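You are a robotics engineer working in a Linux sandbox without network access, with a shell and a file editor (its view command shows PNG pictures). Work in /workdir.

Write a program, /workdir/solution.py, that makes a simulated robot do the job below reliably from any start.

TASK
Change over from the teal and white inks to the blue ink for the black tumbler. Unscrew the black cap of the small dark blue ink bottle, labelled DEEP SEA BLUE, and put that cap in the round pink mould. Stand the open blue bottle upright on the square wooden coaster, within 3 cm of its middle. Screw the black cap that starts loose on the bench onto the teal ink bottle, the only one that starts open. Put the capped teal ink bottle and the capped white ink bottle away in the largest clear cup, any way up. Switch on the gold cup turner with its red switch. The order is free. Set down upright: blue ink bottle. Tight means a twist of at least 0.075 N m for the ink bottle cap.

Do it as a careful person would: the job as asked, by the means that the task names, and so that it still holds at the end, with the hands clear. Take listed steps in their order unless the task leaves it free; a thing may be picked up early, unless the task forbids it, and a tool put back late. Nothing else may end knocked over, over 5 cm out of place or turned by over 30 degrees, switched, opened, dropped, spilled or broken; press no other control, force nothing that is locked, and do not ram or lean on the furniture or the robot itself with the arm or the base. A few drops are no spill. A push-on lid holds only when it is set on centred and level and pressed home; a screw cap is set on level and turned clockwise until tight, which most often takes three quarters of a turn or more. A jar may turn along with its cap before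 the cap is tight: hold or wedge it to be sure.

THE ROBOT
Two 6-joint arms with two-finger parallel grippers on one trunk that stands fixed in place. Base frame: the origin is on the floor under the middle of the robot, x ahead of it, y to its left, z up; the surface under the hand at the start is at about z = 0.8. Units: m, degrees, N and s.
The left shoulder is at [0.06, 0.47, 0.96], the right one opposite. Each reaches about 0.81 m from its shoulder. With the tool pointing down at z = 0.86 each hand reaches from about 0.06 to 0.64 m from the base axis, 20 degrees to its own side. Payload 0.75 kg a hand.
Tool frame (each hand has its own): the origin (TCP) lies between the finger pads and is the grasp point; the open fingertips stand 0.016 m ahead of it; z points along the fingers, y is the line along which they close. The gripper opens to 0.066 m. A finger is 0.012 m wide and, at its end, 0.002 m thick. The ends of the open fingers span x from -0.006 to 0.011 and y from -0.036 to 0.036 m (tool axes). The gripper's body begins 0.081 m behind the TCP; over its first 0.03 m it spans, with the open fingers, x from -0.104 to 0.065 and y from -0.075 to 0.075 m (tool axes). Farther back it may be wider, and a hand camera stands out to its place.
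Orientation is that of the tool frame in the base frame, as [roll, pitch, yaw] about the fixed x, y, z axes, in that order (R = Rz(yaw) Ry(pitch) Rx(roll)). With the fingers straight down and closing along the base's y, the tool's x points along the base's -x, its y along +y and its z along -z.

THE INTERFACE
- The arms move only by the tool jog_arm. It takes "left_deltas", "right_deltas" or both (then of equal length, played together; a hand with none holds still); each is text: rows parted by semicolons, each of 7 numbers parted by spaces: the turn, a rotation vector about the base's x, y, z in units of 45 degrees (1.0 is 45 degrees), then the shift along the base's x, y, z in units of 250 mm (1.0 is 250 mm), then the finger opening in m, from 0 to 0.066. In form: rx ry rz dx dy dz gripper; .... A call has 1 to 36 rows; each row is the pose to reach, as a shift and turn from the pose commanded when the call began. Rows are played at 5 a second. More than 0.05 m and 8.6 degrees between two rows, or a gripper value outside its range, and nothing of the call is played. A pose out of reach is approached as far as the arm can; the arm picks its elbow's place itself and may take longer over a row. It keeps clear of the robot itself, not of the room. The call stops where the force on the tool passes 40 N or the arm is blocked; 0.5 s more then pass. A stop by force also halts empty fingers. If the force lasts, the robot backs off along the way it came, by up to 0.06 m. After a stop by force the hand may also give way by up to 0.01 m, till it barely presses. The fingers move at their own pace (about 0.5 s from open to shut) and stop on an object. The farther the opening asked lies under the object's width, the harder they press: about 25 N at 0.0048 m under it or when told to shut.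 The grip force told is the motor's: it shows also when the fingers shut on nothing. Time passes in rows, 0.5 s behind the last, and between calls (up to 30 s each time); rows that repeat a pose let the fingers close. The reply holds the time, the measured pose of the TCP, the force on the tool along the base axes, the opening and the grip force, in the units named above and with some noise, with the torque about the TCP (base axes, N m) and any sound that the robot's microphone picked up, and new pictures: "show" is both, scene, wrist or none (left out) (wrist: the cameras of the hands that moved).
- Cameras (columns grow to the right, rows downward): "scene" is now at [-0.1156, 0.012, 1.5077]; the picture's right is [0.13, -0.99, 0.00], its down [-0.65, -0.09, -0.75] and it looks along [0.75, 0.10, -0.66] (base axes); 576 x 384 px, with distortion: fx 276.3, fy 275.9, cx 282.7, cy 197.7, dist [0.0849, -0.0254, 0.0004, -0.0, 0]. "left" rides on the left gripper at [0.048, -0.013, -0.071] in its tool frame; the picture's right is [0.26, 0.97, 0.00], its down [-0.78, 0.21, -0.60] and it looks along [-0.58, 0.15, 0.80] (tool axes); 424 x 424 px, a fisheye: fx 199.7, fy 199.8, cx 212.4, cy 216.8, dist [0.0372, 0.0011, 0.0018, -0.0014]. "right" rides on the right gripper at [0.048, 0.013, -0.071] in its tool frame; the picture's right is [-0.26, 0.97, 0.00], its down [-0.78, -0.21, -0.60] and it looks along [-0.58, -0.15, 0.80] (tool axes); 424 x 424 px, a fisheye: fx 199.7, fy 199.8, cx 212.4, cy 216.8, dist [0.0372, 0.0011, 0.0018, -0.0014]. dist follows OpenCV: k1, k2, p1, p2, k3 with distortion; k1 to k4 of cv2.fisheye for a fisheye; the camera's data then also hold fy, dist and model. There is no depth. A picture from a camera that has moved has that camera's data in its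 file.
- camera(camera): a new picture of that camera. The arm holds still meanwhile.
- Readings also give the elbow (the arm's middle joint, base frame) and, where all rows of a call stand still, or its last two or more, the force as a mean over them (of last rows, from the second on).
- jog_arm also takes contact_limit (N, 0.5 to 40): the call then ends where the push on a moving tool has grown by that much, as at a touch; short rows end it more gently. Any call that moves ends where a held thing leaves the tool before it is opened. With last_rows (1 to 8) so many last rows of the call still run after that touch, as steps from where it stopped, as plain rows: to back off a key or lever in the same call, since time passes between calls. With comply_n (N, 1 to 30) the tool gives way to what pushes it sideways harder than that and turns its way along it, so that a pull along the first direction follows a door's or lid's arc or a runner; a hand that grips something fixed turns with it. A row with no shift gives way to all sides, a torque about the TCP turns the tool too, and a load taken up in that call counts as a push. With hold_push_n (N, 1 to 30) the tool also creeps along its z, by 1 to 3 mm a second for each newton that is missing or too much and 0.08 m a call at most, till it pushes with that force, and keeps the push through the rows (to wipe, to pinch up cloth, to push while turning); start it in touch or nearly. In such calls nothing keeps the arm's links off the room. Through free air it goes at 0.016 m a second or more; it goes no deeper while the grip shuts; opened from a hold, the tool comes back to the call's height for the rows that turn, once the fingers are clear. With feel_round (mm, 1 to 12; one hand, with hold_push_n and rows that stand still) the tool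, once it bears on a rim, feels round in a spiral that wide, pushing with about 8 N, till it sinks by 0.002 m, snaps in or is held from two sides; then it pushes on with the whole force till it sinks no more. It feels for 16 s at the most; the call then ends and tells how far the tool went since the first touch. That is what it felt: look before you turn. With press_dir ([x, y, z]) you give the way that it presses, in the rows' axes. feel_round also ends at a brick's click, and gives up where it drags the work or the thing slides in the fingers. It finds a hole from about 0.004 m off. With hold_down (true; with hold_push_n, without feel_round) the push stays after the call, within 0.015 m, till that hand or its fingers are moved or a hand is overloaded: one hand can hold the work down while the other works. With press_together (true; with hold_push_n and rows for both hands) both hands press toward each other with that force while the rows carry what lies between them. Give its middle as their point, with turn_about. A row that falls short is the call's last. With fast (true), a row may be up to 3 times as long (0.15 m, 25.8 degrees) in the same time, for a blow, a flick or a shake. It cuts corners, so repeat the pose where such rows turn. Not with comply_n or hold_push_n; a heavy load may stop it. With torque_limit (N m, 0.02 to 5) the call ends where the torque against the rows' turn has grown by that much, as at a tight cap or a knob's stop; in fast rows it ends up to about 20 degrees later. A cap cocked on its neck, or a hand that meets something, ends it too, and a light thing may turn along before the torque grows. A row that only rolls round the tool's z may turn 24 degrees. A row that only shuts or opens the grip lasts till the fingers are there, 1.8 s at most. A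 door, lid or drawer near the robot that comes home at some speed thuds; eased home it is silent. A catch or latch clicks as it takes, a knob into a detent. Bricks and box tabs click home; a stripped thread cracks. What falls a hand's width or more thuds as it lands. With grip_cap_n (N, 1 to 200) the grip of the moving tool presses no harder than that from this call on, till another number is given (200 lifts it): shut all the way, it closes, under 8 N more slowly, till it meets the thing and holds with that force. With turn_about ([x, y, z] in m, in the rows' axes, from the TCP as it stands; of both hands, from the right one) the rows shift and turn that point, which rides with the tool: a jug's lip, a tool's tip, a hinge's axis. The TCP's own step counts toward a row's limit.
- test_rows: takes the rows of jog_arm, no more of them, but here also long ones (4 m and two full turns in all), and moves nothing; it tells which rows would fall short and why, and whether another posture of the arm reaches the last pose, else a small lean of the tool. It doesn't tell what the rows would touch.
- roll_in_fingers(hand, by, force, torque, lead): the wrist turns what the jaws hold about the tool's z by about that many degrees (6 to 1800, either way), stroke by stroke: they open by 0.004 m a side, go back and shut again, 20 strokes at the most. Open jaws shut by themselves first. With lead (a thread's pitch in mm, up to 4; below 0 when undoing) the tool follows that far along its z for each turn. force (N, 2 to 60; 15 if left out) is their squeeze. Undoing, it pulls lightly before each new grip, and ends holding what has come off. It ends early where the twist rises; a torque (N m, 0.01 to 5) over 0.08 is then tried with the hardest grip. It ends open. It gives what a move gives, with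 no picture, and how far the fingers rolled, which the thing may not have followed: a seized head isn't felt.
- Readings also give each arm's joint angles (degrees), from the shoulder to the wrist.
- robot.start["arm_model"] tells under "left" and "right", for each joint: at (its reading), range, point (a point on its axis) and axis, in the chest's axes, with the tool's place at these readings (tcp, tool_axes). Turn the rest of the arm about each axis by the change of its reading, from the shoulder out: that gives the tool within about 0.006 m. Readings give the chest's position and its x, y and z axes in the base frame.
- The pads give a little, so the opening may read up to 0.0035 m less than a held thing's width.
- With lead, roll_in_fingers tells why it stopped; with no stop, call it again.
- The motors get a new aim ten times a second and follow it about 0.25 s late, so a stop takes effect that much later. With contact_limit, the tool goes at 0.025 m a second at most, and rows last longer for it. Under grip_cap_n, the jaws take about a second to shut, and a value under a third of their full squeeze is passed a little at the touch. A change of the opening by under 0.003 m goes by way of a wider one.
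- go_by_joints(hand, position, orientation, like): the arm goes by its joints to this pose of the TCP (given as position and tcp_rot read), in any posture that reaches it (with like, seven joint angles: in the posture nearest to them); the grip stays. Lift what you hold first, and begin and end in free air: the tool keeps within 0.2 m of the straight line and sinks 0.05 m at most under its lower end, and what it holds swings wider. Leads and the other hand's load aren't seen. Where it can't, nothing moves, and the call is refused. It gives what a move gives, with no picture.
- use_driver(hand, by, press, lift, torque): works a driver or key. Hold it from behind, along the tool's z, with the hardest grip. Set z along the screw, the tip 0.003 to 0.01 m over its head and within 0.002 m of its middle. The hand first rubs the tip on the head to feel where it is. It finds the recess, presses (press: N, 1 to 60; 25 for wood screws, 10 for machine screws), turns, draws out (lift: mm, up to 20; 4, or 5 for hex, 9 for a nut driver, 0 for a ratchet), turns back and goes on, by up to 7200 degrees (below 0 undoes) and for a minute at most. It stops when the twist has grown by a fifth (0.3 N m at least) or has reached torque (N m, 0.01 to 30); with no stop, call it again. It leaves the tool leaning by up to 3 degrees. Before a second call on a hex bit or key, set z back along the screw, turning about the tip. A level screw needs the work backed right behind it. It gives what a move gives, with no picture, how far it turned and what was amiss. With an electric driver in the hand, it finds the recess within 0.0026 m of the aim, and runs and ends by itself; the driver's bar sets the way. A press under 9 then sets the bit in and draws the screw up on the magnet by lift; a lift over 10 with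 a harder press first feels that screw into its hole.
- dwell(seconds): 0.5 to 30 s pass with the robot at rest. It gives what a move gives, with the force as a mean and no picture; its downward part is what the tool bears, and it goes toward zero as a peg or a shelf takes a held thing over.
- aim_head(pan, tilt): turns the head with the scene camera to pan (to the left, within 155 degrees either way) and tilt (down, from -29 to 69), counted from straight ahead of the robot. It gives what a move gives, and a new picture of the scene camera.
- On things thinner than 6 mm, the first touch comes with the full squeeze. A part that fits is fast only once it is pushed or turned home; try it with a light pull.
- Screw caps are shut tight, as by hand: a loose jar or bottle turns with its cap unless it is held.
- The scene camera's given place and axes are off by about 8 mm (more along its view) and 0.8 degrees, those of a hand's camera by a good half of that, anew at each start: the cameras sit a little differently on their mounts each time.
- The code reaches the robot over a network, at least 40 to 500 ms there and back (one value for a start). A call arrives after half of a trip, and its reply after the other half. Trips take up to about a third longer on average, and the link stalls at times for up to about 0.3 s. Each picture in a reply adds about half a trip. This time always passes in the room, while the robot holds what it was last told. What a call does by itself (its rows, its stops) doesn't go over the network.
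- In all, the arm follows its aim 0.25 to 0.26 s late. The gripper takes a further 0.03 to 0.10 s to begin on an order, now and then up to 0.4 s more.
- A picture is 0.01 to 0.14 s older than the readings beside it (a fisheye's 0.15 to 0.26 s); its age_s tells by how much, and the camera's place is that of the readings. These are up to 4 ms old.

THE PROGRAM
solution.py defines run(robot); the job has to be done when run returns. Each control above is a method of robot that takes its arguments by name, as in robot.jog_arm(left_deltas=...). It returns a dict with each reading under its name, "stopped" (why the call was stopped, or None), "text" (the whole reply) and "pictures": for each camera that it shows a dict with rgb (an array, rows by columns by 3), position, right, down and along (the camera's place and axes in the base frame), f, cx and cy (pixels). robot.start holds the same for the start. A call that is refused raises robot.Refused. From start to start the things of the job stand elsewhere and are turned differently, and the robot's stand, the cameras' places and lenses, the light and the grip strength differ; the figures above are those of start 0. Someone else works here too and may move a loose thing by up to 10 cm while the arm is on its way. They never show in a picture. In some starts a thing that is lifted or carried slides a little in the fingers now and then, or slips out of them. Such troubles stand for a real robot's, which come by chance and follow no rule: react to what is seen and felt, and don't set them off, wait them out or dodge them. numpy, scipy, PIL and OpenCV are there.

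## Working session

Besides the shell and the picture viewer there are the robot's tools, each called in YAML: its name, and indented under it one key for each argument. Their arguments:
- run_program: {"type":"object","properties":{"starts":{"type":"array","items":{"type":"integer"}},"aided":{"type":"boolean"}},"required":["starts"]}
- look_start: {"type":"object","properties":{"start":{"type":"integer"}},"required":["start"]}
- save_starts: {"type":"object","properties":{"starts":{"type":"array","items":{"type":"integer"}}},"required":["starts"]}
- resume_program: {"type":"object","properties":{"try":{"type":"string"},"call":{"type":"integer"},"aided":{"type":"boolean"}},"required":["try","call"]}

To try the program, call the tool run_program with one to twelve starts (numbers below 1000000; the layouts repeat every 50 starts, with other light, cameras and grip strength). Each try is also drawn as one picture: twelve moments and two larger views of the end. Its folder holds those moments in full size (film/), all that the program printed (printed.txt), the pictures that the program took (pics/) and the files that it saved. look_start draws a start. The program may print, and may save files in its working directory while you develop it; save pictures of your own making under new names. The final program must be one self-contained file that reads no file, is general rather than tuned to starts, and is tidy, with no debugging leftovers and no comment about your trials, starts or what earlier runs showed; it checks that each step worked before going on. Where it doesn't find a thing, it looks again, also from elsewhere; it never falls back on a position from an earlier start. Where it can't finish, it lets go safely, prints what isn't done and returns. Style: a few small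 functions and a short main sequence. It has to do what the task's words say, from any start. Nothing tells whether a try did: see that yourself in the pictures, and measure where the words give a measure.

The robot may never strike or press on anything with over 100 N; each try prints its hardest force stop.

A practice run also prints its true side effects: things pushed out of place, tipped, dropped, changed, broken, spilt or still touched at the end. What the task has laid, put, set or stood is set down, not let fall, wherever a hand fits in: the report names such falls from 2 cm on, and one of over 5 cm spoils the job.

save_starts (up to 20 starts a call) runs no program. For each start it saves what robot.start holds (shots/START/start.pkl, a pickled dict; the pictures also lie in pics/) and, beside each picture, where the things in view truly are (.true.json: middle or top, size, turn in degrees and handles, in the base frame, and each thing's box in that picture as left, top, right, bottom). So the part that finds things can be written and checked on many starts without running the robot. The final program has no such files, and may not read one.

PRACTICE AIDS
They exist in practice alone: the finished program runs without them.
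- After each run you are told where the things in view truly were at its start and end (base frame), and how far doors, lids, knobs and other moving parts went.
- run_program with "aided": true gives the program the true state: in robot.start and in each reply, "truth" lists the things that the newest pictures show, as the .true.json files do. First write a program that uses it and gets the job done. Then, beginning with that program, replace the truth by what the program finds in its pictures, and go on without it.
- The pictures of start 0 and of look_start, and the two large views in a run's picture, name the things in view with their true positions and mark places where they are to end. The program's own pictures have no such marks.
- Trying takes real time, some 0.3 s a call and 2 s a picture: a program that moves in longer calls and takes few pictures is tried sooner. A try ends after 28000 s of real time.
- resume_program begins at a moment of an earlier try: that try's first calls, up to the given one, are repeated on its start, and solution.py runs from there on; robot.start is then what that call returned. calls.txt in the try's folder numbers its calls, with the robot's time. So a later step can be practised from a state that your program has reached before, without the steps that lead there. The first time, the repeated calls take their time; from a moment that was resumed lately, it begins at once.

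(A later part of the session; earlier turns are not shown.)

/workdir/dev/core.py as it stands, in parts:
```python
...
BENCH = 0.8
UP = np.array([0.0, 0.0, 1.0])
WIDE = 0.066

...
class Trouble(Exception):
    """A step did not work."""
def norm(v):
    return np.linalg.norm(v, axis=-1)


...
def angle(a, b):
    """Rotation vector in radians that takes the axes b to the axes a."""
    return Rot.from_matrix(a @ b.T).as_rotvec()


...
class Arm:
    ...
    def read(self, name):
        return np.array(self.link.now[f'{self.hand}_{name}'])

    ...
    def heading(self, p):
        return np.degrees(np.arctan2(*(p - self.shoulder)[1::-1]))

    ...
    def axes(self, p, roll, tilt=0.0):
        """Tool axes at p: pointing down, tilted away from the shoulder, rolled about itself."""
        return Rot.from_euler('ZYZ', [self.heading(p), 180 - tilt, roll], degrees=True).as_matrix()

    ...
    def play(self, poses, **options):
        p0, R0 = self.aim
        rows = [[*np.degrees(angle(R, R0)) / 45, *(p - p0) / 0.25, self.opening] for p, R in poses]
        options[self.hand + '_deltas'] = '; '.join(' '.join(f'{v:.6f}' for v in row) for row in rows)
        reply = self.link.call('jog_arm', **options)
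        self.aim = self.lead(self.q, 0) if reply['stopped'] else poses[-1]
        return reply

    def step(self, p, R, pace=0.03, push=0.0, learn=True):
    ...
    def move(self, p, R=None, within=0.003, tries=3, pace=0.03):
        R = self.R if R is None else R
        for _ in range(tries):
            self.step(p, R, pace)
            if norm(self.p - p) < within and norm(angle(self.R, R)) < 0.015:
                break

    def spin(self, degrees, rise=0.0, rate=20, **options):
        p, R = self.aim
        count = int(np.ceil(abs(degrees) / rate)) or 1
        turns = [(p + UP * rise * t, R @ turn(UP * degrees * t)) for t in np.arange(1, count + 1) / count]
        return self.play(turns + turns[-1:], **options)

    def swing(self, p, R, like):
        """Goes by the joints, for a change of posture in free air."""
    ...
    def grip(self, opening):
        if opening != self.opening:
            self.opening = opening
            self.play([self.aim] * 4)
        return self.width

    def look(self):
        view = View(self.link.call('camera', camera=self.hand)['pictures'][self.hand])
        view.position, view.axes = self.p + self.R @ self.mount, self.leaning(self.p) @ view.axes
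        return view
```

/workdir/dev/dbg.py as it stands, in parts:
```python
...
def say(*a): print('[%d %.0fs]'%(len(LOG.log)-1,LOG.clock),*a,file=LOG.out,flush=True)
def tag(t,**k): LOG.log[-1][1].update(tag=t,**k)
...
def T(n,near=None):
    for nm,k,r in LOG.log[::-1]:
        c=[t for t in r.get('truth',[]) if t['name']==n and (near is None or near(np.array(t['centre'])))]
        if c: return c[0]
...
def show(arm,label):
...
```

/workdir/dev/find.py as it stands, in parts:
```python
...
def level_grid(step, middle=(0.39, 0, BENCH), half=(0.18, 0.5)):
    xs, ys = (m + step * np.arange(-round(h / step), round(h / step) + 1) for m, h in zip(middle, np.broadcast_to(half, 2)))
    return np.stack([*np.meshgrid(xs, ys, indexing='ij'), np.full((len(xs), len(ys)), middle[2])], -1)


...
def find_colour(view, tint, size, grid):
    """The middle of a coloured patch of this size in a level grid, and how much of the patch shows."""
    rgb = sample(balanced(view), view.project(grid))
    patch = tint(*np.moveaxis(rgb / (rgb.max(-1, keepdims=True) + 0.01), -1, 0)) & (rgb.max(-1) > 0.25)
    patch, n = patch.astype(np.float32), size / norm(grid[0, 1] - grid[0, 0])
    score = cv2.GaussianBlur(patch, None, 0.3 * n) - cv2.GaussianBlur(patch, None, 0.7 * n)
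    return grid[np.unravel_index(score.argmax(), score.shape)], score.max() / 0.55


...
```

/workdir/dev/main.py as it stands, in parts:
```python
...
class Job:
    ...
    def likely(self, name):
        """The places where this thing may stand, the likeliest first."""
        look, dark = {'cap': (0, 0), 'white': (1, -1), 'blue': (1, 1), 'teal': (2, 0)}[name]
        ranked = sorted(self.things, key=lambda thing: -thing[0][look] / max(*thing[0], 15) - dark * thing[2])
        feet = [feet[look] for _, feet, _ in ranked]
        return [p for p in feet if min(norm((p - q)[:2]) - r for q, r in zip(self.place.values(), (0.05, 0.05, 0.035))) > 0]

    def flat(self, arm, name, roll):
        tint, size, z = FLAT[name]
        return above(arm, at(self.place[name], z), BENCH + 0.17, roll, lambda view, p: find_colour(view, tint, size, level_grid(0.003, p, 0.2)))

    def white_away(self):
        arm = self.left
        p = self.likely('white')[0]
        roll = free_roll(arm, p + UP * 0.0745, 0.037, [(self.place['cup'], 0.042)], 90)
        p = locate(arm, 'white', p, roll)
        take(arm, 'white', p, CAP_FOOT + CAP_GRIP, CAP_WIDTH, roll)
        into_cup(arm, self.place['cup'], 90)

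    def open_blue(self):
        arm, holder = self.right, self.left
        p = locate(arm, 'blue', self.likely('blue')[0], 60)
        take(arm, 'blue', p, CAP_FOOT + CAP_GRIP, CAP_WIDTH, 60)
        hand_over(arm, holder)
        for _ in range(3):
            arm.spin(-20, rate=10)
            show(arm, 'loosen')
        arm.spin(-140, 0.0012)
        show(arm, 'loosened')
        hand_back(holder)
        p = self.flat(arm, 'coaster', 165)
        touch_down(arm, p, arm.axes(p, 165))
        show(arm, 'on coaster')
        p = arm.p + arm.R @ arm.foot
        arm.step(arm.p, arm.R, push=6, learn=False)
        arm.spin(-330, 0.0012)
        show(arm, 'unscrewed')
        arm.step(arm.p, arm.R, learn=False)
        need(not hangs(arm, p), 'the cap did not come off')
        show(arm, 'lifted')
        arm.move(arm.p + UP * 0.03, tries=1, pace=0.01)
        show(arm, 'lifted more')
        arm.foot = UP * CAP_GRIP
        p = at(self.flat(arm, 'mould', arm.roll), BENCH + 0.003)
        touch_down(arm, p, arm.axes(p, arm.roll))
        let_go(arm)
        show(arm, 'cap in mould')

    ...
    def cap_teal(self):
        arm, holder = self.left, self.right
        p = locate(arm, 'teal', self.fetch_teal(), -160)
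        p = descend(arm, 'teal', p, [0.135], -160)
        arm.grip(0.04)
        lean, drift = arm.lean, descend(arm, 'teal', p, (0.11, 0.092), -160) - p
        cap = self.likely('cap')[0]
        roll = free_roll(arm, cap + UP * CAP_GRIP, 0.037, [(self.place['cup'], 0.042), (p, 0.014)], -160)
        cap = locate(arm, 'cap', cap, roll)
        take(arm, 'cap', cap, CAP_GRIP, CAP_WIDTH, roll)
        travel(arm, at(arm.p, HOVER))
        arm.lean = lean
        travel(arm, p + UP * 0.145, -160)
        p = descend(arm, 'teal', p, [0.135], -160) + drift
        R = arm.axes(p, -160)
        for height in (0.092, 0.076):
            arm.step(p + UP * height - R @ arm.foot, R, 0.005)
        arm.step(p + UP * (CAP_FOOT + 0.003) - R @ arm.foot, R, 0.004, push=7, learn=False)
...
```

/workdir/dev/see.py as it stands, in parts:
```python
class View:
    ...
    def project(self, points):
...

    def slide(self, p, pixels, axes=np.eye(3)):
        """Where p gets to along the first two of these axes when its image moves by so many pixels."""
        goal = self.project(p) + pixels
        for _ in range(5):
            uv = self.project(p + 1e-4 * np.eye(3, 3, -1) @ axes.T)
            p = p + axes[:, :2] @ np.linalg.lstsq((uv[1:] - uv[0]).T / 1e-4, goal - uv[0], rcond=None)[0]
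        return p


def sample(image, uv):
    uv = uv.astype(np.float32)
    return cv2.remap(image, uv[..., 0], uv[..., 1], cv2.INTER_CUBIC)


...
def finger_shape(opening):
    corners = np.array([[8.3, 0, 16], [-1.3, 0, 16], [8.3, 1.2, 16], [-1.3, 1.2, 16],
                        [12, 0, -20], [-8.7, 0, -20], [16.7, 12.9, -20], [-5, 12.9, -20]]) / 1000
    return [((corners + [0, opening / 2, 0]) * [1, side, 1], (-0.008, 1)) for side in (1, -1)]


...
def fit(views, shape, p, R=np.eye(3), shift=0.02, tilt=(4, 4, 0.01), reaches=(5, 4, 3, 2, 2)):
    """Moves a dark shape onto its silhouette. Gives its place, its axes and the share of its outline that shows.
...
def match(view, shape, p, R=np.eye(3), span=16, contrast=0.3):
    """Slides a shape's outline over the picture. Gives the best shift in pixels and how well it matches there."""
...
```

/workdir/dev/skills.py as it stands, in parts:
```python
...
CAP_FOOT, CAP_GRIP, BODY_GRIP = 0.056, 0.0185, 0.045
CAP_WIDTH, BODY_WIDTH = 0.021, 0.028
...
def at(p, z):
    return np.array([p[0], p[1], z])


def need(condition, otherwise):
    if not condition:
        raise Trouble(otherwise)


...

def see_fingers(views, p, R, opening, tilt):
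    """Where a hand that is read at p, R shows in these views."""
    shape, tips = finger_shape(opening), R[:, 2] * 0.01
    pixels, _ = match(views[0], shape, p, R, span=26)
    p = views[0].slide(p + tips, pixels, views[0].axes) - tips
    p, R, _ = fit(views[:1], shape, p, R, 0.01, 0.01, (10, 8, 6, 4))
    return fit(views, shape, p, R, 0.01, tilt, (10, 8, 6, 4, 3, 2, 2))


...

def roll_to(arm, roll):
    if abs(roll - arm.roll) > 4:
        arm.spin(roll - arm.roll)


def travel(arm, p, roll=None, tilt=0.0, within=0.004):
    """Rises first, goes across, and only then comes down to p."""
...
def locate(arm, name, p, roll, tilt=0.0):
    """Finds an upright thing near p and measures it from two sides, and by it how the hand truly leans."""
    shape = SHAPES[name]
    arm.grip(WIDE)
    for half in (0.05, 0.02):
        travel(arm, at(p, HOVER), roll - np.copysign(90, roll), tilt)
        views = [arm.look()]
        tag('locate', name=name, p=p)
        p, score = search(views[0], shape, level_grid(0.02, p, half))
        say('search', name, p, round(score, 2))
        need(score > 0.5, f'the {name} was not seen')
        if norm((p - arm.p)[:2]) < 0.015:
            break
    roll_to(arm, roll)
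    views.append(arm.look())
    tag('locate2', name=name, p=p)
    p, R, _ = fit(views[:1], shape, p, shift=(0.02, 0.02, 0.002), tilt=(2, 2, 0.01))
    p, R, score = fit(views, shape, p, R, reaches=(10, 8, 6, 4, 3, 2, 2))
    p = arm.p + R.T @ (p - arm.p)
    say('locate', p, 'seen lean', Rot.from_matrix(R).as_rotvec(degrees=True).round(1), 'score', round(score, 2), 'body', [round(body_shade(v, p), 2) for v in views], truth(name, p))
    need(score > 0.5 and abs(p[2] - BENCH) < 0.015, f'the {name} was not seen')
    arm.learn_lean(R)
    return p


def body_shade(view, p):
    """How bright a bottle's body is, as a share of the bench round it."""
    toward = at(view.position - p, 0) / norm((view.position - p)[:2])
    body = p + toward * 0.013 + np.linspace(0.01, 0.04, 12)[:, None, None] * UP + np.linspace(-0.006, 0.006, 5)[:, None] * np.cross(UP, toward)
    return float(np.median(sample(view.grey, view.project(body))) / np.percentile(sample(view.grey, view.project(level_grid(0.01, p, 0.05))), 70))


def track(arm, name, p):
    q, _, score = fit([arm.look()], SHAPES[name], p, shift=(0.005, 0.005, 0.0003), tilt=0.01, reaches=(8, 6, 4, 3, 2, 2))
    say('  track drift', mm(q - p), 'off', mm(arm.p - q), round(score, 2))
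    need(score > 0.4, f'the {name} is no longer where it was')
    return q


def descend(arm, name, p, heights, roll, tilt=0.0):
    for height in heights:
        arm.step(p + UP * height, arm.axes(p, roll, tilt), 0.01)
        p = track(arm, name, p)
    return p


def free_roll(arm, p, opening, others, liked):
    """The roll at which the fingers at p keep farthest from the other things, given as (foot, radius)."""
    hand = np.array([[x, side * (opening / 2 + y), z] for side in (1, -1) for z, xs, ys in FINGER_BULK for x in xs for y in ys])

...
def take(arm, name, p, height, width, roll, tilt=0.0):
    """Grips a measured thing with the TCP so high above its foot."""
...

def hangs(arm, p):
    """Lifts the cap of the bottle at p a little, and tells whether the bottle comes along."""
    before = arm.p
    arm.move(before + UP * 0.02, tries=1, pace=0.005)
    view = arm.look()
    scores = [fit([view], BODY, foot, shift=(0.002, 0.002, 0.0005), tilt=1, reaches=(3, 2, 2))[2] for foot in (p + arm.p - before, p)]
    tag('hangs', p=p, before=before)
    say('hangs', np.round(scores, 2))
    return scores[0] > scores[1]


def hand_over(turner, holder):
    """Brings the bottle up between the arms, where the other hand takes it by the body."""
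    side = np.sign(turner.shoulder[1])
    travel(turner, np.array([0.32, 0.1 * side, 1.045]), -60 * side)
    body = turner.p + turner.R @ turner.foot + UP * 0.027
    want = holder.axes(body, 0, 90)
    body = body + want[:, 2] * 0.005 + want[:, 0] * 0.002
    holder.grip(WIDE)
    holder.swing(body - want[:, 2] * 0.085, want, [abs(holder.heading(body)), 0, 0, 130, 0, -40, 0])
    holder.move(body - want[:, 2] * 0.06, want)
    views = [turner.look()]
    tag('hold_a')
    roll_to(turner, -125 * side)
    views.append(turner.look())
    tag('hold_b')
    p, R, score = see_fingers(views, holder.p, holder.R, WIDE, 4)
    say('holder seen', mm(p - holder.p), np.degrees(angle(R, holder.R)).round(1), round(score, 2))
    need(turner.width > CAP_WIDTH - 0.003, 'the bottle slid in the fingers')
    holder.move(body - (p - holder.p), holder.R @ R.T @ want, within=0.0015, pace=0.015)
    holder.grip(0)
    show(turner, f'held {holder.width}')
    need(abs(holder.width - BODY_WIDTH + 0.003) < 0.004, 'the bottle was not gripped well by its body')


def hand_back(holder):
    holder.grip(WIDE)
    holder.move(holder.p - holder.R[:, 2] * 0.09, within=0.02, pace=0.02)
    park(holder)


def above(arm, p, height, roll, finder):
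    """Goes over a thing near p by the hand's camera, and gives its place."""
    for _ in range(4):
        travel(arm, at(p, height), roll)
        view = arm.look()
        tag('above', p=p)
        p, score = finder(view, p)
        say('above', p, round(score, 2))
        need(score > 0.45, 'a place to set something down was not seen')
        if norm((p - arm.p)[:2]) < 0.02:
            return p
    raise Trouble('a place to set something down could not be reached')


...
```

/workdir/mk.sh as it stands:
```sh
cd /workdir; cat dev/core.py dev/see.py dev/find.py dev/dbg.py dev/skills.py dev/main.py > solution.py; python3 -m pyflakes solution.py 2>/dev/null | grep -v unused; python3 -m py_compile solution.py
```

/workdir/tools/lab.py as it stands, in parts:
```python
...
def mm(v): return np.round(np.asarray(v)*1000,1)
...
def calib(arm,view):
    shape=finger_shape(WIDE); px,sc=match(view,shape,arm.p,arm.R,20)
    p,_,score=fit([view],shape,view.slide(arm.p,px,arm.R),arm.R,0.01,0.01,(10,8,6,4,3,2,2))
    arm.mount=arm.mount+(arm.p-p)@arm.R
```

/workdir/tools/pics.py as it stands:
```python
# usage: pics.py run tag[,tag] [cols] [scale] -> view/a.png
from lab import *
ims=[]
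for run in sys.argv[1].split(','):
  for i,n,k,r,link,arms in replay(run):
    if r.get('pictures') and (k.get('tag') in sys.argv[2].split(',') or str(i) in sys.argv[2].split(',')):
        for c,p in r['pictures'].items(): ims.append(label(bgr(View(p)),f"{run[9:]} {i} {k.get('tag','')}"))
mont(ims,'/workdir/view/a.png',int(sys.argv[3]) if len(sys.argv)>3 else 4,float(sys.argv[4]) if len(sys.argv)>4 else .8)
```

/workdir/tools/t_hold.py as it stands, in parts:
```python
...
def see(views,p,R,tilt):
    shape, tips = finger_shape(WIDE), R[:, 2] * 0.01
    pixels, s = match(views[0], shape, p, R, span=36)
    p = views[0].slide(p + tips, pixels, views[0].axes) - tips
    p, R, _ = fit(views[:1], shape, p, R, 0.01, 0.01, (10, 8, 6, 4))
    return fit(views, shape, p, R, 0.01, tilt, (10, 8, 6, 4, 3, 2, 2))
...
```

View /workdir/view/a.png

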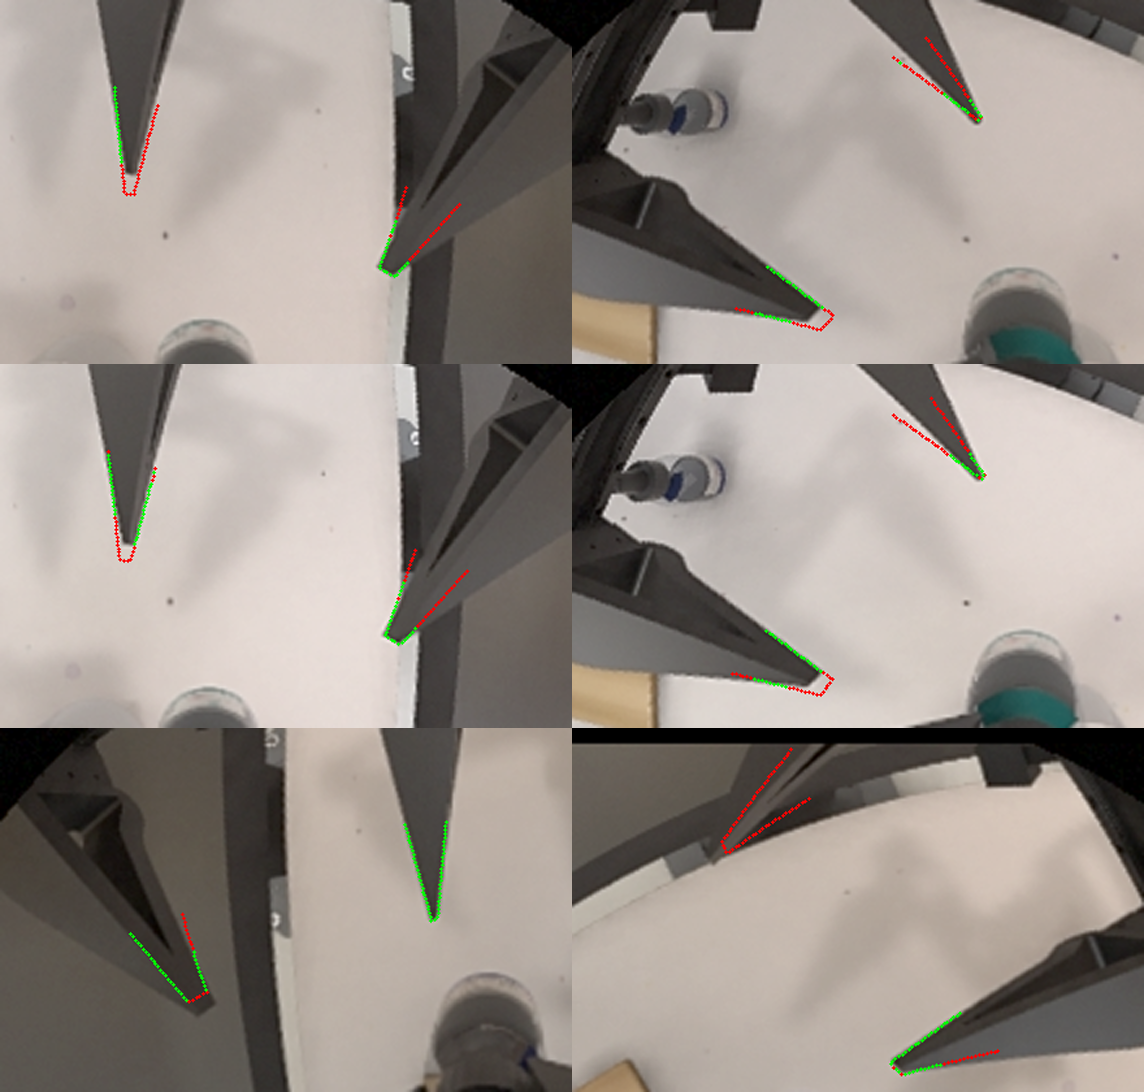

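```bash
cd /workdir
python3 - <<'E'
s=open('dev/see.py').read()
a=s.index("    def slide(self"); b=s.index("def sample(")
s=s[:a].rstrip()+'''


def slide(views, p, pixels, axes=LEVEL):
    """Where p gets to along these axes (rows) when its images move by so many pixels."""
    def images(points):
        return np.hstack([view.project(points) for view in views])

    goal = images(p) + np.ravel(pixels)
    for _ in range(5):
        p = p + np.linalg.lstsq((images(p + 1e-4 * axes) - images(p)).T / 1e-4, goal - images(p), rcond=None)[0] @ axes
    return p


'''+s[b:]
open('dev/see.py','w').write(s)
s=open('dev/core.py').read().replace("WIDE = 0.066","LEVEL = np.eye(3)[:2]\nWIDE = 0.066"); open('dev/core.py','w').write(s)
s=open('dev/find.py').read().replace("view.slide(","slide([view], "); open('dev/find.py','w').write(s)
s=open('dev/skills.py').read()
a=s.index("def see_fingers"); b=s.index("def roll_to")
s=s[:a]+'''def see_fingers(views, p, R, opening, span, tilt):
    """Where a hand that is thought to be at p, R shows in these views."""
    shape, tips = finger_shape(opening), R[:, 2] * 0.012
    pixels = [match(view, shape, p, R, span)[0] for view in views]
    p = slide(views, p + tips, pixels, np.eye(3) if len(views) > 1 else views[0].axes.T[:2]) - tips
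    return fit(views, shape, p, R, 0.01, tilt, (10, 8, 6, 4, 3, 2, 2))


def calibrate(arm):
    """Finds where the hand's camera truly sits, by the fingertips in its picture."""
    p, _, score = see_fingers([arm.look()], arm.p, arm.R, WIDE, 26, 0.01)
    say('calib', arm.hand, mm((arm.p - p) @ arm.R), round(score, 2))
    arm.mount = arm.mount + (arm.p - p) @ arm.R


'''+s[b:]
a=s.index("def hand_over"); b=s.index("def hand_back")
s=s[:a]+'''def hand_over(turner, holder):
    """Brings the bottle up between the arms, where the other hand takes it by the body."""
    side = np.sign(turner.shoulder[1])
    travel(turner, np.array([0.42, 0.12 * side, 1.045]), -135 * side)
    body = turner.p + turner.R @ turner.foot + UP * 0.025
    want = holder.axes(body, 0, 90)
    ahead, offset, twist = want[:, 2], np.zeros(3), np.eye(3)
    holder.opening = 0
    holder.swing(body - ahead * 0.1, want, [abs(holder.heading(body)), 0, 0, 130, 0, -40, 0])
    for opening, gap, span, rolls in ((0, 0.065, 70, (135, 80)), (WIDE, 0.05, 8, (80, 135))):
        holder.opening = opening
        holder.move(body - ahead * gap - offset, twist.T @ want, tries=2)
        views = []
        for roll in rolls:
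            roll_to(turner, -roll * side)
            views.append(turner.look())
            tag('hold', opening=opening)
        p, R, score = see_fingers(views, holder.p + offset, twist @ holder.R, opening, span, (6, 1, 6))
        offset, twist = p - holder.p, R @ holder.R.T
        say('holder seen', mm(offset @ want), (np.degrees(angle(R, holder.R)) @ want).round(1), round(score, 2))
        need(score > 0.4, 'the other hand was not seen')
    need(turner.width > CAP_WIDTH - 0.003, 'the bottle slid in the fingers')
    holder.move(body + ahead * 0.004 - offset, twist.T @ want, within=0.0015, pace=0.015)
    holder.grip(0)
    show(turner, f'held {holder.width}')
    tag('held')
    need(abs(holder.width - BODY_WIDTH + 0.003) < 0.004, 'the bottle was not gripped well by its body')


'''+s[b:]
s=s.replace("""    need(score > 0.5 and abs(p[2] - BENCH) < 0.015, f'the {name} was not seen')
""","""    need(score > 0.5 and abs(p[2] - BENCH) < 0.015, f'the {name} was not seen')
    light = min(body_shade(view, p) for view in views) > 0.55
    need(name not in ('blue', 'white') or light == (name == 'white'), f'the {name} was not seen')
""")
open('dev/skills.py','w').write(s)
s=open('dev/main.py').read()
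s=s.replace('''    def flat(self, arm''','''    def seek(self, arm, name, height, liked, others=()):
        """Finds a thing with the hand's camera. Gives its foot and a roll that is free for gripping it at this height."""
        for p in [p for p in self.likely(name) if arm.span(p) < 0.6][:3]:
            roll = free_roll(arm, p + UP * height, 0.037, [(self.place['cup'], 0.042), *others], liked)
            try:
                return locate(arm, name, p, roll), roll
            except Trouble as trouble:
                say('seek', trouble)
                continue
        raise Trouble(f'the {name} was not found')

    def flat(self, arm''')
s=s.replace("""        p = self.likely('white')[0]
        roll = free_roll(arm, p + UP * 0.0745, 0.037, [(self.place['cup'], 0.042)], 90)
        p = locate(arm, 'white', p, roll)
""","""        p, roll = self.seek(arm, 'white', CAP_FOOT + CAP_GRIP, 90)
""")
s=s.replace("""        p = locate(arm, 'blue', self.likely('blue')[0], 60)
        take(arm, 'blue', p, CAP_FOOT + CAP_GRIP, CAP_WIDTH, 60)
""","""        p, roll = self.seek(arm, 'blue', CAP_FOOT + CAP_GRIP, 130)
        take(arm, 'blue', p, CAP_FOOT + CAP_GRIP, CAP_WIDTH, roll)
""")
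s=s.replace("""        cap = self.likely('cap')[0]
        roll = free_roll(arm, cap + UP * CAP_GRIP, 0.037, [(self.place['cup'], 0.042), (p, 0.014)], -160)
        cap = locate(arm, 'cap', cap, roll)
""","""        cap, roll = self.seek(arm, 'cap', CAP_GRIP, -160, [(p, 0.014)])
""")
open('dev/main.py','w').write(s)
s=open('dev/core.py').read()
s=s.replace("""        if opening != self.opening:
            self.opening = opening
            self.play([self.aim] * 4)
""","""        if opening != self.opening or opening < self.width - 0.03:
            self.opening = opening
            self.play([self.aim] * 4)
""") if 0 else s
open('dev/core.py','w').write(s)
s=open('dev/skills.py').read().replace("    holder.opening = 0\n    holder.swing","    holder.grip(0)\n    holder.swing"); open('dev/skills.py','w').write(s)
s=open('tools/lab.py').read().replace("view.slide(arm.p,px,arm.R)","slide([view],arm.p,px,arm.R.T[:2])"); open('tools/lab.py','w').write(s)
E
sh mk.sh
```

```text
(no output)
```

run_program:
  starts: [26,5]
  aided: true

```text
start 26: the program ran to its end; ended at 158 s after 116 calls; force stops 0; side effects: ink deep sea blue/cap is still touched; picture: runs/018_start26/film.png
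truly, at the start (base frame, m): blue ink bottle middle [0.3, -0.1, 0.843], turned -90.0 degrees; coaster mould middle [0.255, -0.318, 0.807], turned 136.0 degrees; wooden coaster middle [0.438, -0.172, 0.806], turned -89.0 degrees; teal ink bottle middle [0.266, 0.098, 0.843], turned 150.0 degrees; large mixing cup middle [0.394, 0.165, 0.845], turned -173.0 degrees; white ink bottle middle [0.3, 0.25, 0.843], turned -90.0 degrees; turner switch middle [0.65, 0.254, 0.941], turned to -12.0 degrees (shut -12.0, open 12.0); ink bottle cap middle [0.3, 0.25, 0.873], turned -90.0 degrees; ink bottle cap middle [0.32, 0.13, 0.817], turned -90.0 degrees; mixing cup middle [0.515, 0.37, 0.833], turned -94.0 degrees; ink bottle cap middle [0.596, -0.479, 0.873], turned -91.0 degrees; ink bottle cap middle [0.596, -0.429, 0.873], turned -69.0 degrees; ink bottle cap middle [0.597, -0.373, 0.873], turned -89.0 degrees; mixing cup middle [0.525, 0.455, 0.833], turned -108.0 degrees; drive socket middle [0.65, 0.203, 0.896], turned to 0.0 degrees (shut 0.0, open 360.0); yellow ink bottle middle [0.596, -0.479, 0.843], turned -91.0 degrees
truly, at the end (base frame, m): blue ink bottle middle [0.445, -0.158, 0.855], turned 98.0 degrees; coaster mould middle [0.255, -0.318, 0.807], turned 136.0 degrees; wooden coaster middle [0.438, -0.172, 0.806], turned -89.0 degrees; teal ink bottle middle [0.266, 0.098, 0.843], turned 150.0 degrees; large mixing cup middle [0.397, 0.161, 0.845], turned -179.0 degrees; white ink bottle middle [0.387, 0.148, 0.847], turned -97.0 degrees; turner switch middle [0.65, 0.254, 0.941], turned to -12.0 degrees (shut -12.0, open 12.0); ink bottle cap middle [0.445, -0.156, 0.913], turned -171.0 degrees; black tumbler middle [0.65, -0.065, 0.895], turned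 90.0 degrees; turner arm middle [0.65, 0.045, 0.896], turned 90.0 degrees; parchment sheet middle [0.665, -0.111, 0.801], its own corners [[0.502, 0.072, 0.8], [0.524, -0.312, 0.805], [0.829, -0.294, 0.805], [0.806, 0.09, 0.8]], 100% lying open; ink bottle cap middle [0.597, -0.373, 0.873], turned -89.0 degrees; red ink bottle middle [0.597, -0.373, 0.843], turned -89.0 degrees; ink bottle cap middle [0.387, 0.148, 0.877], turned -97.0 degrees; ink bottle cap middle [0.596, -0.429, 0.873], turned -69.0 degrees; orange ink bottle middle [0.596, -0.429, 0.843], turned -69.0 degrees
truly, parts that move: turner switch turns from -12 (shut) to 12 (open) degrees: -12 at the start, -12 to -12 on the way, -12 at the end; drive socket turns from 0 (shut) to 360 (open) degrees: 0 at the start, 0 to 0 on the way, 0 at the end
open_blue the cap did not come off

start 5: the program ran to its end; ended at 161 s after 110 calls; force stops 0; side effects: ink deep sea blue/cap is still touched; picture: runs/018_start5/film.png
truly, at the start (base frame, m): blue ink bottle middle [0.3, -0.15, 0.843], turned -90.0 degrees; coaster mould middle [0.281, -0.427, 0.807], turned -15.0 degrees; wooden coaster middle [0.338, -0.241, 0.806], turned -87.0 degrees; teal ink bottle middle [0.424, -0.134, 0.843], turned 148.0 degrees; large mixing cup middle [0.33, 0.274, 0.845], turned 4.0 degrees; white ink bottle middle [0.3, 0.2, 0.843], turned -90.0 degrees; turner switch middle [0.65, 0.204, 0.941], turned to -12.0 degrees (shut -12.0, open 12.0); ink bottle cap middle [0.3, -0.15, 0.873], turned -90.0 degrees; ink bottle cap middle [0.3, 0.2, 0.873], turned -90.0 degrees; ink bottle cap middle [0.32, 0.08, 0.817], turned -90.0 degrees
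truly, at the end (base frame, m): blue ink bottle middle [0.35, -0.227, 0.855], turned 33.0 degrees; coaster mould middle [0.281, -0.427, 0.807], turned -15.0 degrees; wooden coaster middle [0.338, -0.241, 0.806], turned -87.0 degrees; teal ink bottle middle [0.424, -0.134, 0.843], turned 148.0 degrees; large mixing cup middle [0.332, 0.272, 0.845], turned 2.0 degrees; white ink bottle middle [0.323, 0.258, 0.847], turned -98.0 degrees; turner switch middle [0.65, 0.204, 0.941], turned to -12.0 degrees (shut -12.0, open 12.0); ink bottle cap middle [0.351, -0.225, 0.909], turned -165.0 degrees; black tumbler middle [0.65, -0.115, 0.895], turned 90.0 degrees; ink bottle cap middle [0.32, 0.08, 0.817], turned -90.0 degrees; ink bottle cap middle [0.323, 0.258, 0.877], turned -98.0 degrees; red ink bottle middle [0.597, -0.423, 0.843], turned -89.0 degrees; turner arm middle [0.65, -0.005, 0.896], turned 90.0 degrees; parchment sheet middle [0.665, -0.161, 0.801], its own corners [[0.502, 0.022, 0.8], [0.524, -0.362, 0.805], [0.829, -0.344, 0.805], [0.806, 0.04, 0.8]], 100% lying open; orange ink bottle middle [0.596, -0.479, 0.843], turned -69.0 degrees; mixing cup middle [0.525, 0.405, 0.833], turned -108.0 degrees
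truly, parts that move: turner switch turns from -12 (shut) to 12 (open) degrees: -12 at the start, -12 to -12 on the way, -12 at the end; drive socket turns from 0 (shut) to 360 (open) degrees: 0 at the start, 0 to 0 on the way, 0 at the end
open_blue the cap did not come off
```

```bash
cd /workdir && for s in 26 5; do echo "== $s"; sed -n '/take blue/,$p' runs/018_start$s/debug.txt; done; python3 tools/pics.py 018_start5,018_start26 hold,held,hangs 6 0.6
```

```text
== 26
[71 92s] take blue roll 130 width 0.0212 foot [ 3.3  0.  74.7] force 21.2
[82 110s] holder seen [ 4.  25.3 -2.6] [ 1.7  0.1 -9.3] 0.54
[86 114s] holder seen [ 5.4 24.8 -1.1] [-0.7  0.6 -4.5] 0.5
[89 118s] held 0.0242 | tcp [ 0.42  -0.121  1.047] roll 135 w 0.0212 Fz -1.3 Mz 0.04 | blue  [0.421, -0.119, 1.016] tilt 2 yaw -108 cap [-1, -1, 30] tilt 1 rel 0
[91 119s] loosen | tcp [ 0.421 -0.121  1.046] roll 115 w 0.0212 Fz 11.2 Mz -0.11 | blue  [0.422, -0.119, 1.015] tilt 1 yaw -108 cap [-1, -1, 30] tilt 1 rel 19
[93 120s] loosen | tcp [ 0.421 -0.121  1.046] roll 95 w 0.0212 Fz -6.0 Mz -0.01 | blue  [0.421, -0.12, 1.015] tilt 1 yaw -108 cap [0, 0, 30] tilt 1 rel 40
[95 122s] loosen | tcp [ 0.421 -0.121  1.046] roll 75 w 0.0212 Fz -5.1 Mz -0.04 | blue  [0.421, -0.12, 1.015] tilt 1 yaw -108 cap [-1, 0, 31] tilt 1 rel 60
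[97 124s] loosened | tcp [ 0.419 -0.121  1.049] roll -65 w 0.0208 Fz -13.9 Mz -0.09 | blue  [0.42, -0.122, 1.017] tilt 2 yaw -108 cap [0, -1, 31] tilt 2 rel 201
[105 140s] above [ 0.449 -0.152  0.812] 0.66
[106 143s]   touch 12.0 [-1.4  0.4 11.6]
[107 145s]   touch 7.0 [-1.1  0.9  9. ]
[108 146s]   touch 2.0 [-1. -0.  1.]
[109 148s]   touch -3.0 [-0.8 -0.   0.8]
[110 148s] on coaster | tcp [ 0.446 -0.155  0.888] roll 165 w 0.0208 Fz -1.7 Mz 0.04 | blue  [0.447, -0.155, 0.855] tilt 3 yaw 18 cap [2, 1, 32] tilt 3 rel 200 in coaster [0.438, -0.172, 0.806]
[113 154s] unscrewed | tcp [ 0.444 -0.157  0.89 ] roll -165 w 0.0208 Fz -1.5 Mz -0.09 | blue  [0.446, -0.157, 0.855] tilt 0 yaw 97 cap [1, 0, 34] tilt 3 rel 91 in coaster [0.438, -0.172, 0.806]
[116 158s] hangs [0.9  0.29]
[116 158s] TROUBLE the cap did not come off
== 5
[63 88s] take blue roll 130 width 0.0208 foot [ 0.  -0.  74.9] force 32.5
[73 105s] holder seen [ -2.7 -32.1   0.8] [-5.6  0.2  2.6] 0.65
[78 110s] holder seen [ -1.4 -33.1  -4.7] [-3.5  0.7  3.6] 0.61
[83 118s] held 0.0228 | tcp [ 0.421 -0.12   1.045] roll 135 w 0.0208 Fz 2.3 Mz 0.06 | blue  [0.423, -0.119, 1.013] tilt 1 yaw -106 cap [0, 0, 30] tilt 1 rel 0
[85 119s] loosen | tcp [ 0.421 -0.12   1.045] roll 115 w 0.0208 Fz -3.9 Mz -0.12 | blue  [0.423, -0.119, 1.013] tilt 1 yaw -106 cap [0, 0, 30] tilt 1 rel 19
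[87 121s] loosen | tcp [ 0.422 -0.12   1.045] roll 95 w 0.0208 Fz 0.4 Mz -0.08 | blue  [0.423, -0.119, 1.013] tilt 1 yaw -106 cap [0, 0, 30] tilt 1 rel 40
[89 122s] loosen | tcp [ 0.421 -0.12   1.046] roll 75 w 0.0208 Fz -9.1 Mz -0.08 | blue  [0.422, -0.12, 1.013] tilt 1 yaw -106 cap [1, 1, 30] tilt 1 rel 59
[91 124s] loosened | tcp [ 0.42  -0.119  1.046] roll -65 w 0.0208 Fz -13.0 Mz -0.07 | blue  [0.422, -0.12, 1.013] tilt 2 yaw -105 cap [1, 1, 31] tilt 2 rel 199
[99 142s] above [ 0.345 -0.226  0.812] 0.79
[100 145s]   touch 12.0 [-0.7 -0.7  9.4]
[101 147s]   touch 7.0 [-0.9 -1.5  5.6]
[102 148s]   touch 2.0 [-1.1 -1.1  1.3]
[103 150s]   touch -3.0 [1.5 0.7 0.7]
[104 150s] on coaster | tcp [ 0.346 -0.225  0.888] roll 163 w 0.0209 Fz 10.5 Mz 0.07 | blue  [0.349, -0.226, 0.855] tilt 2 yaw 24 cap [0, 1, 31] tilt 2 rel 200 in coaster [0.338, -0.241, 0.806]
[107 156s] unscrewed | tcp [ 0.347 -0.226  0.889] roll -167 w 0.0209 Fz 2.3 Mz 0.02 | blue  [0.35, -0.227, 0.855] tilt 0 yaw 33 cap [0, 1, 32] tilt 0 rel 162 in coaster [0.338, -0.241, 0.806]
[110 160s] hangs [0.91 0.77]
[110 160s] TROUBLE the cap did not come off
```

View /workdir/view/a.png

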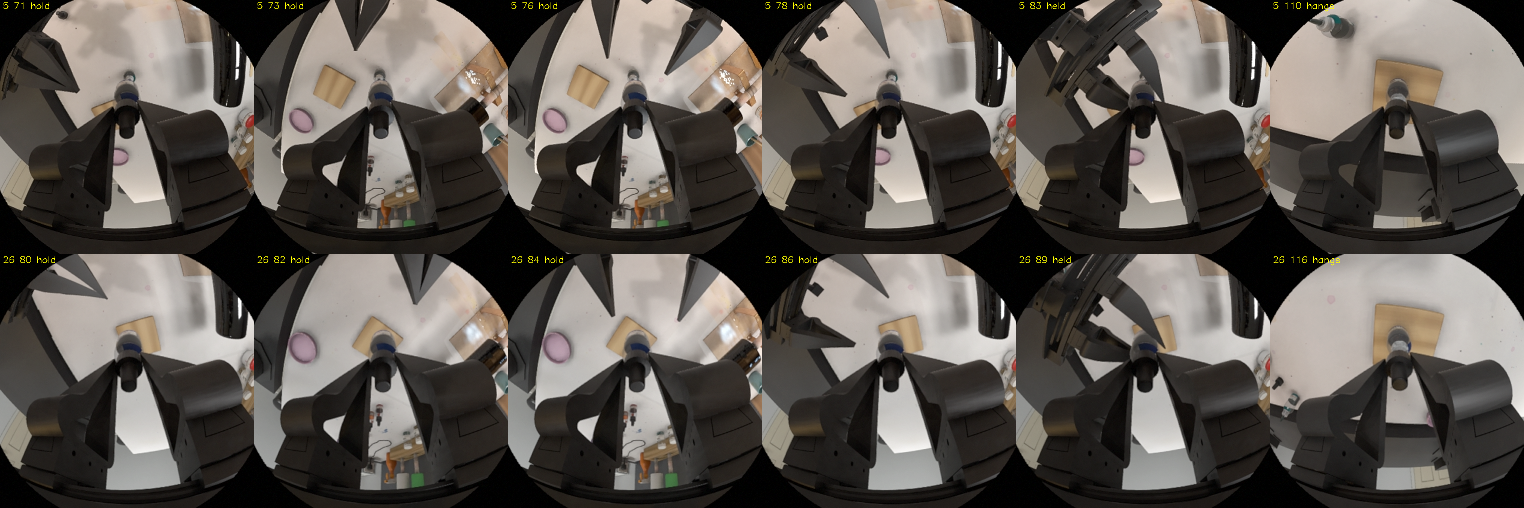

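```bash
cd /workdir && python3 - <<'E'
s=open('dev/skills.py').read()
a=s.index("def hangs"); b=s.index("def hand_over")
s=s[:a]+'''def hangs(arm, p):
    """Lifts the cap of the bottle at p a little, and tells by two pictures whether the bottle comes along."""
    before, start = arm.look(), arm.p
    tag('hangs0', p=p)
    arm.move(start + UP * 0.022, tries=1, pace=0.005)
    after, body = arm.look(), facing(before, p, 0.014, (0.002, 0.05))
    tag('hangs', p=p)
    shifts = np.mgrid[-3:4, -3:4].reshape(2, -1).T[:, None]
    seen = [sample(after.grey, after.project(body + lift) + shifts) for lift in (arm.p - start, 0)]
    alike = [np.corrcoef(sample(before.grey, before.project(body[None])), greys)[0, 1:].max() for greys in seen]
    say('hangs', np.round(alike, 2))
    return alike[0] > alike[1]


'''+s[b:]
a=s.index("def body_shade"); b=s.index("def track")
s=s[:a]+'''def facing(view, p, half_width, heights):
    """Points on the side of the bottle at p that faces the camera."""
    toward = at(view.position - p, 0) / norm((view.position - p)[:2])
    across, z = (grid.reshape(-1, 1) for grid in np.meshgrid(np.linspace(-half_width, half_width, 21), np.linspace(*heights, 21)))
    return p + toward * np.sqrt(0.0141 ** 2 - across ** 2) + np.cross(UP, toward) * across + UP * z


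def body_shade(view, p):
    """How bright a bottle's body is, as a share of the bench round it."""
    body = sample(view.grey, view.project(facing(view, p, 0.006, (0.01, 0.04))[None]))
    return np.median(body) / np.percentile(sample(view.grey, view.project(level_grid(0.01, p, 0.05))), 70)


'''+s[b:]
s=s.replace("(0, 0.065, 70, (135, 80)), (WIDE, 0.05, 8, (80, 135))","(0, 0.065, 75, (120, 65)), (WIDE, 0.05, 8, (65, 120))").replace("1.045]), -135 * side","1.045]), -120 * side")
s=s.replace("""        p = track(arm, name, p)
    return p
""","""        p = track(arm, name, p)
    for _ in range(2):
        if norm((arm.p - p)[:2]) > 0.0015:
            arm.step(p + UP * heights[-1], arm.axes(p, roll, tilt))
            p = track(arm, name, p)
    return p
""")
s=s.replace("""        travel(arm, at(p, height), roll)
        view = arm.look()""","""        travel(arm, at(p - arm.axes(p, roll)[:, 0] * 0.035, height), roll)
        view = arm.look()""").replace("if norm((p - arm.p)[:2]) < 0.02:\n            return p\n    raise Trouble('a place","if norm((p - view.position)[:2]) < 0.035:\n            return p\n    raise Trouble('a place")
open('dev/skills.py','w').write(s)
s=open('dev/find.py').read()
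s=s.replace("""    return grid[np.unravel_index(score.argmax(), score.shape)], score.max() / 0.55
""","""    peak = grid[np.unravel_index(score.argmax(), score.shape)]
    points = grid[(patch > 0) & (norm(grid - peak) < 0.75 * size)]
    if len(points) > 8:
        peak = np.r_[cv2.minAreaRect(points[:, :2].astype(np.float32))[0], peak[2]]
    return peak, score.max() / 0.55
""").replace("patch, n = patch.astype(np.float32), size","patch, n = cv2.medianBlur(patch.astype(np.float32), 3), size")
open('dev/find.py','w').write(s)
s=open('dev/main.py').read()
s=s.replace("arm.spin(-330, 0.0012)","arm.spin(-330)").replace("""        for _ in range(3):
            arm.spin(-20, rate=10)
            show(arm, 'loosen')
        arm.spin(-140, 0.0012)
""","""        arm.spin(-50, rate=10)
        arm.spin(-170, 0.0015)
""").replace("""        p = arm.p + arm.R @ arm.foot
        arm.step(arm.p, arm.R, push=6""","""        p = at(arm.p, arm.p[2] - arm.foot[2])
        arm.step(arm.p, arm.R, push=6""")
open('dev/main.py','w').write(s)
E
sh mk.sh
```

```text
(no output)
```

run_program:
  starts: [26,5]
  aided: true

```text
start 26: the program ran to its end; ended at 159 s after 113 calls; force stops 0; side effects: ink deep sea blue/cap is still touched; picture: runs/019_start26/film.png
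truly, at the start (base frame, m): blue ink bottle middle [0.3, -0.1, 0.843], turned -90.0 degrees; coaster mould middle [0.255, -0.318, 0.807], turned 136.0 degrees; wooden coaster middle [0.438, -0.172, 0.806], turned -89.0 degrees; teal ink bottle middle [0.266, 0.098, 0.843], turned 150.0 degrees; large mixing cup middle [0.394, 0.165, 0.845], turned -173.0 degrees; white ink bottle middle [0.3, 0.25, 0.843], turned -90.0 degrees; turner switch middle [0.65, 0.254, 0.941], turned to -12.0 degrees (shut -12.0, open 12.0); ink bottle cap middle [0.3, 0.25, 0.873], turned -90.0 degrees; ink bottle cap middle [0.32, 0.13, 0.817], turned -90.0 degrees; mixing cup middle [0.515, 0.37, 0.833], turned -94.0 degrees; ink bottle cap middle [0.596, -0.479, 0.873], turned -91.0 degrees; ink bottle cap middle [0.596, -0.429, 0.873], turned -69.0 degrees; ink bottle cap middle [0.597, -0.373, 0.873], turned -89.0 degrees; mixing cup middle [0.525, 0.455, 0.833], turned -108.0 degrees; drive socket middle [0.65, 0.203, 0.896], turned to 0.0 degrees (shut 0.0, open 360.0); yellow ink bottle middle [0.596, -0.479, 0.843], turned -91.0 degrees
truly, at the end (base frame, m): blue ink bottle middle [0.435, -0.169, 0.893], turned -33.0 degrees; coaster mould middle [0.255, -0.318, 0.807], turned 136.0 degrees; wooden coaster middle [0.438, -0.172, 0.806], turned -89.0 degrees; teal ink bottle middle [0.266, 0.098, 0.843], turned 150.0 degrees; large mixing cup middle [0.397, 0.162, 0.845], turned -179.0 degrees; white ink bottle middle [0.386, 0.151, 0.847], turned -96.0 degrees; turner switch middle [0.65, 0.254, 0.941], turned to -12.0 degrees (shut -12.0, open 12.0); ink bottle cap middle [0.436, -0.168, 0.924], turned -173.0 degrees; black tumbler middle [0.65, -0.065, 0.895],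 turned 90.0 degrees; turner arm middle [0.65, 0.045, 0.896], turned 90.0 degrees; parchment sheet middle [0.665, -0.111, 0.801], its own corners [[0.502, 0.072, 0.8], [0.524, -0.312, 0.805], [0.829, -0.294, 0.805], [0.806, 0.09, 0.8]], 100% lying open; ink bottle cap middle [0.597, -0.373, 0.873], turned -89.0 degrees; red ink bottle middle [0.597, -0.373, 0.843], turned -89.0 degrees; ink bottle cap middle [0.596, -0.429, 0.873], turned -69.0 degrees; orange ink bottle middle [0.596, -0.429, 0.843], turned -69.0 degrees; ink bottle cap middle [0.386, 0.151, 0.877], turned -96.0 degrees
truly, parts that move: turner switch turns from -12 (shut) to 12 (open) degrees: -12 at the start, -12 to -12 on the way, -12 at the end; drive socket turns from 0 (shut) to 360 (open) degrees: 0 at the start, 0 to 0 on the way, 0 at the end
open_blue the cap did not come off

start 5: the program ran to its end; ended at 455 s after 295 calls; force stops 0; side effects: none; picture: runs/019_start5/film.png
truly, at the start (base frame, m): blue ink bottle middle [0.3, -0.15, 0.843], turned -90.0 degrees; coaster mould middle [0.281, -0.427, 0.807], turned -15.0 degrees; wooden coaster middle [0.338, -0.241, 0.806], turned -87.0 degrees; teal ink bottle middle [0.424, -0.134, 0.843], turned 148.0 degrees; large mixing cup middle [0.33, 0.274, 0.845], turned 4.0 degrees; white ink bottle middle [0.3, 0.2, 0.843], turned -90.0 degrees; turner switch middle [0.65, 0.204, 0.941], turned to -12.0 degrees (shut -12.0, open 12.0); ink bottle cap middle [0.3, -0.15, 0.873], turned -90.0 degrees; ink bottle cap middle [0.3, 0.2, 0.873], turned -90.0 degrees; ink bottle cap middle [0.32, 0.08, 0.817], turned -90.0 degrees
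truly, at the end (base frame, m): blue ink bottle middle [0.34, -0.24, 0.855], turned 9.0 degrees; coaster mould middle [0.281, -0.427, 0.807], turned -15.0 degrees; wooden coaster middle [0.338, -0.241, 0.806], turned -87.0 degrees; teal ink bottle middle [0.345, 0.285, 0.847], turned 123.0 degrees; large mixing cup middle [0.335, 0.272, 0.845], turned 6.0 degrees; white ink bottle middle [0.328, 0.259, 0.847], turned -94.0 degrees; turner switch middle [0.65, 0.204, 0.941], turned to -11.9 degrees (shut -12.0, open 12.0); ink bottle cap middle [0.285, -0.422, 0.821], turned 169.0 degrees; ink bottle cap middle [0.345, 0.285, 0.877], turned 24.0 degrees; ink bottle cap middle [0.328, 0.259, 0.877], turned -94.0 degrees; mixing cup middle [0.525, 0.405, 0.833], turned -108.0 degrees; sponge middle [0.52, 0.56, 0.816]; ink bottle cap middle [0.596, -0.479, 0.873], turned -69.0 degrees; mixing cup middle [0.515, 0.32, 0.833], turned -94.0 degrees; ink bottle cap middle [0.597, -0.423, 0.873], turned -89.0 degrees; ink bottle cap middle [0.596, -0.529, 0.873], turned -91.0 degrees
truly, parts that move: turner switch turns from -12 (shut) to 12 (open) degrees: -12 at the start, -12 to -5.8 on the way, -11.9 at the end; drive socket turns from 0 (shut) to 360 (open) degrees: 0 at the start, 0 to 0 on the way, 0 at the end; kitchen scale tare button slides from 0 (shut) to 2 (open) mm: -0 at the start, -0 to -0 on the way, -0 at the end
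```

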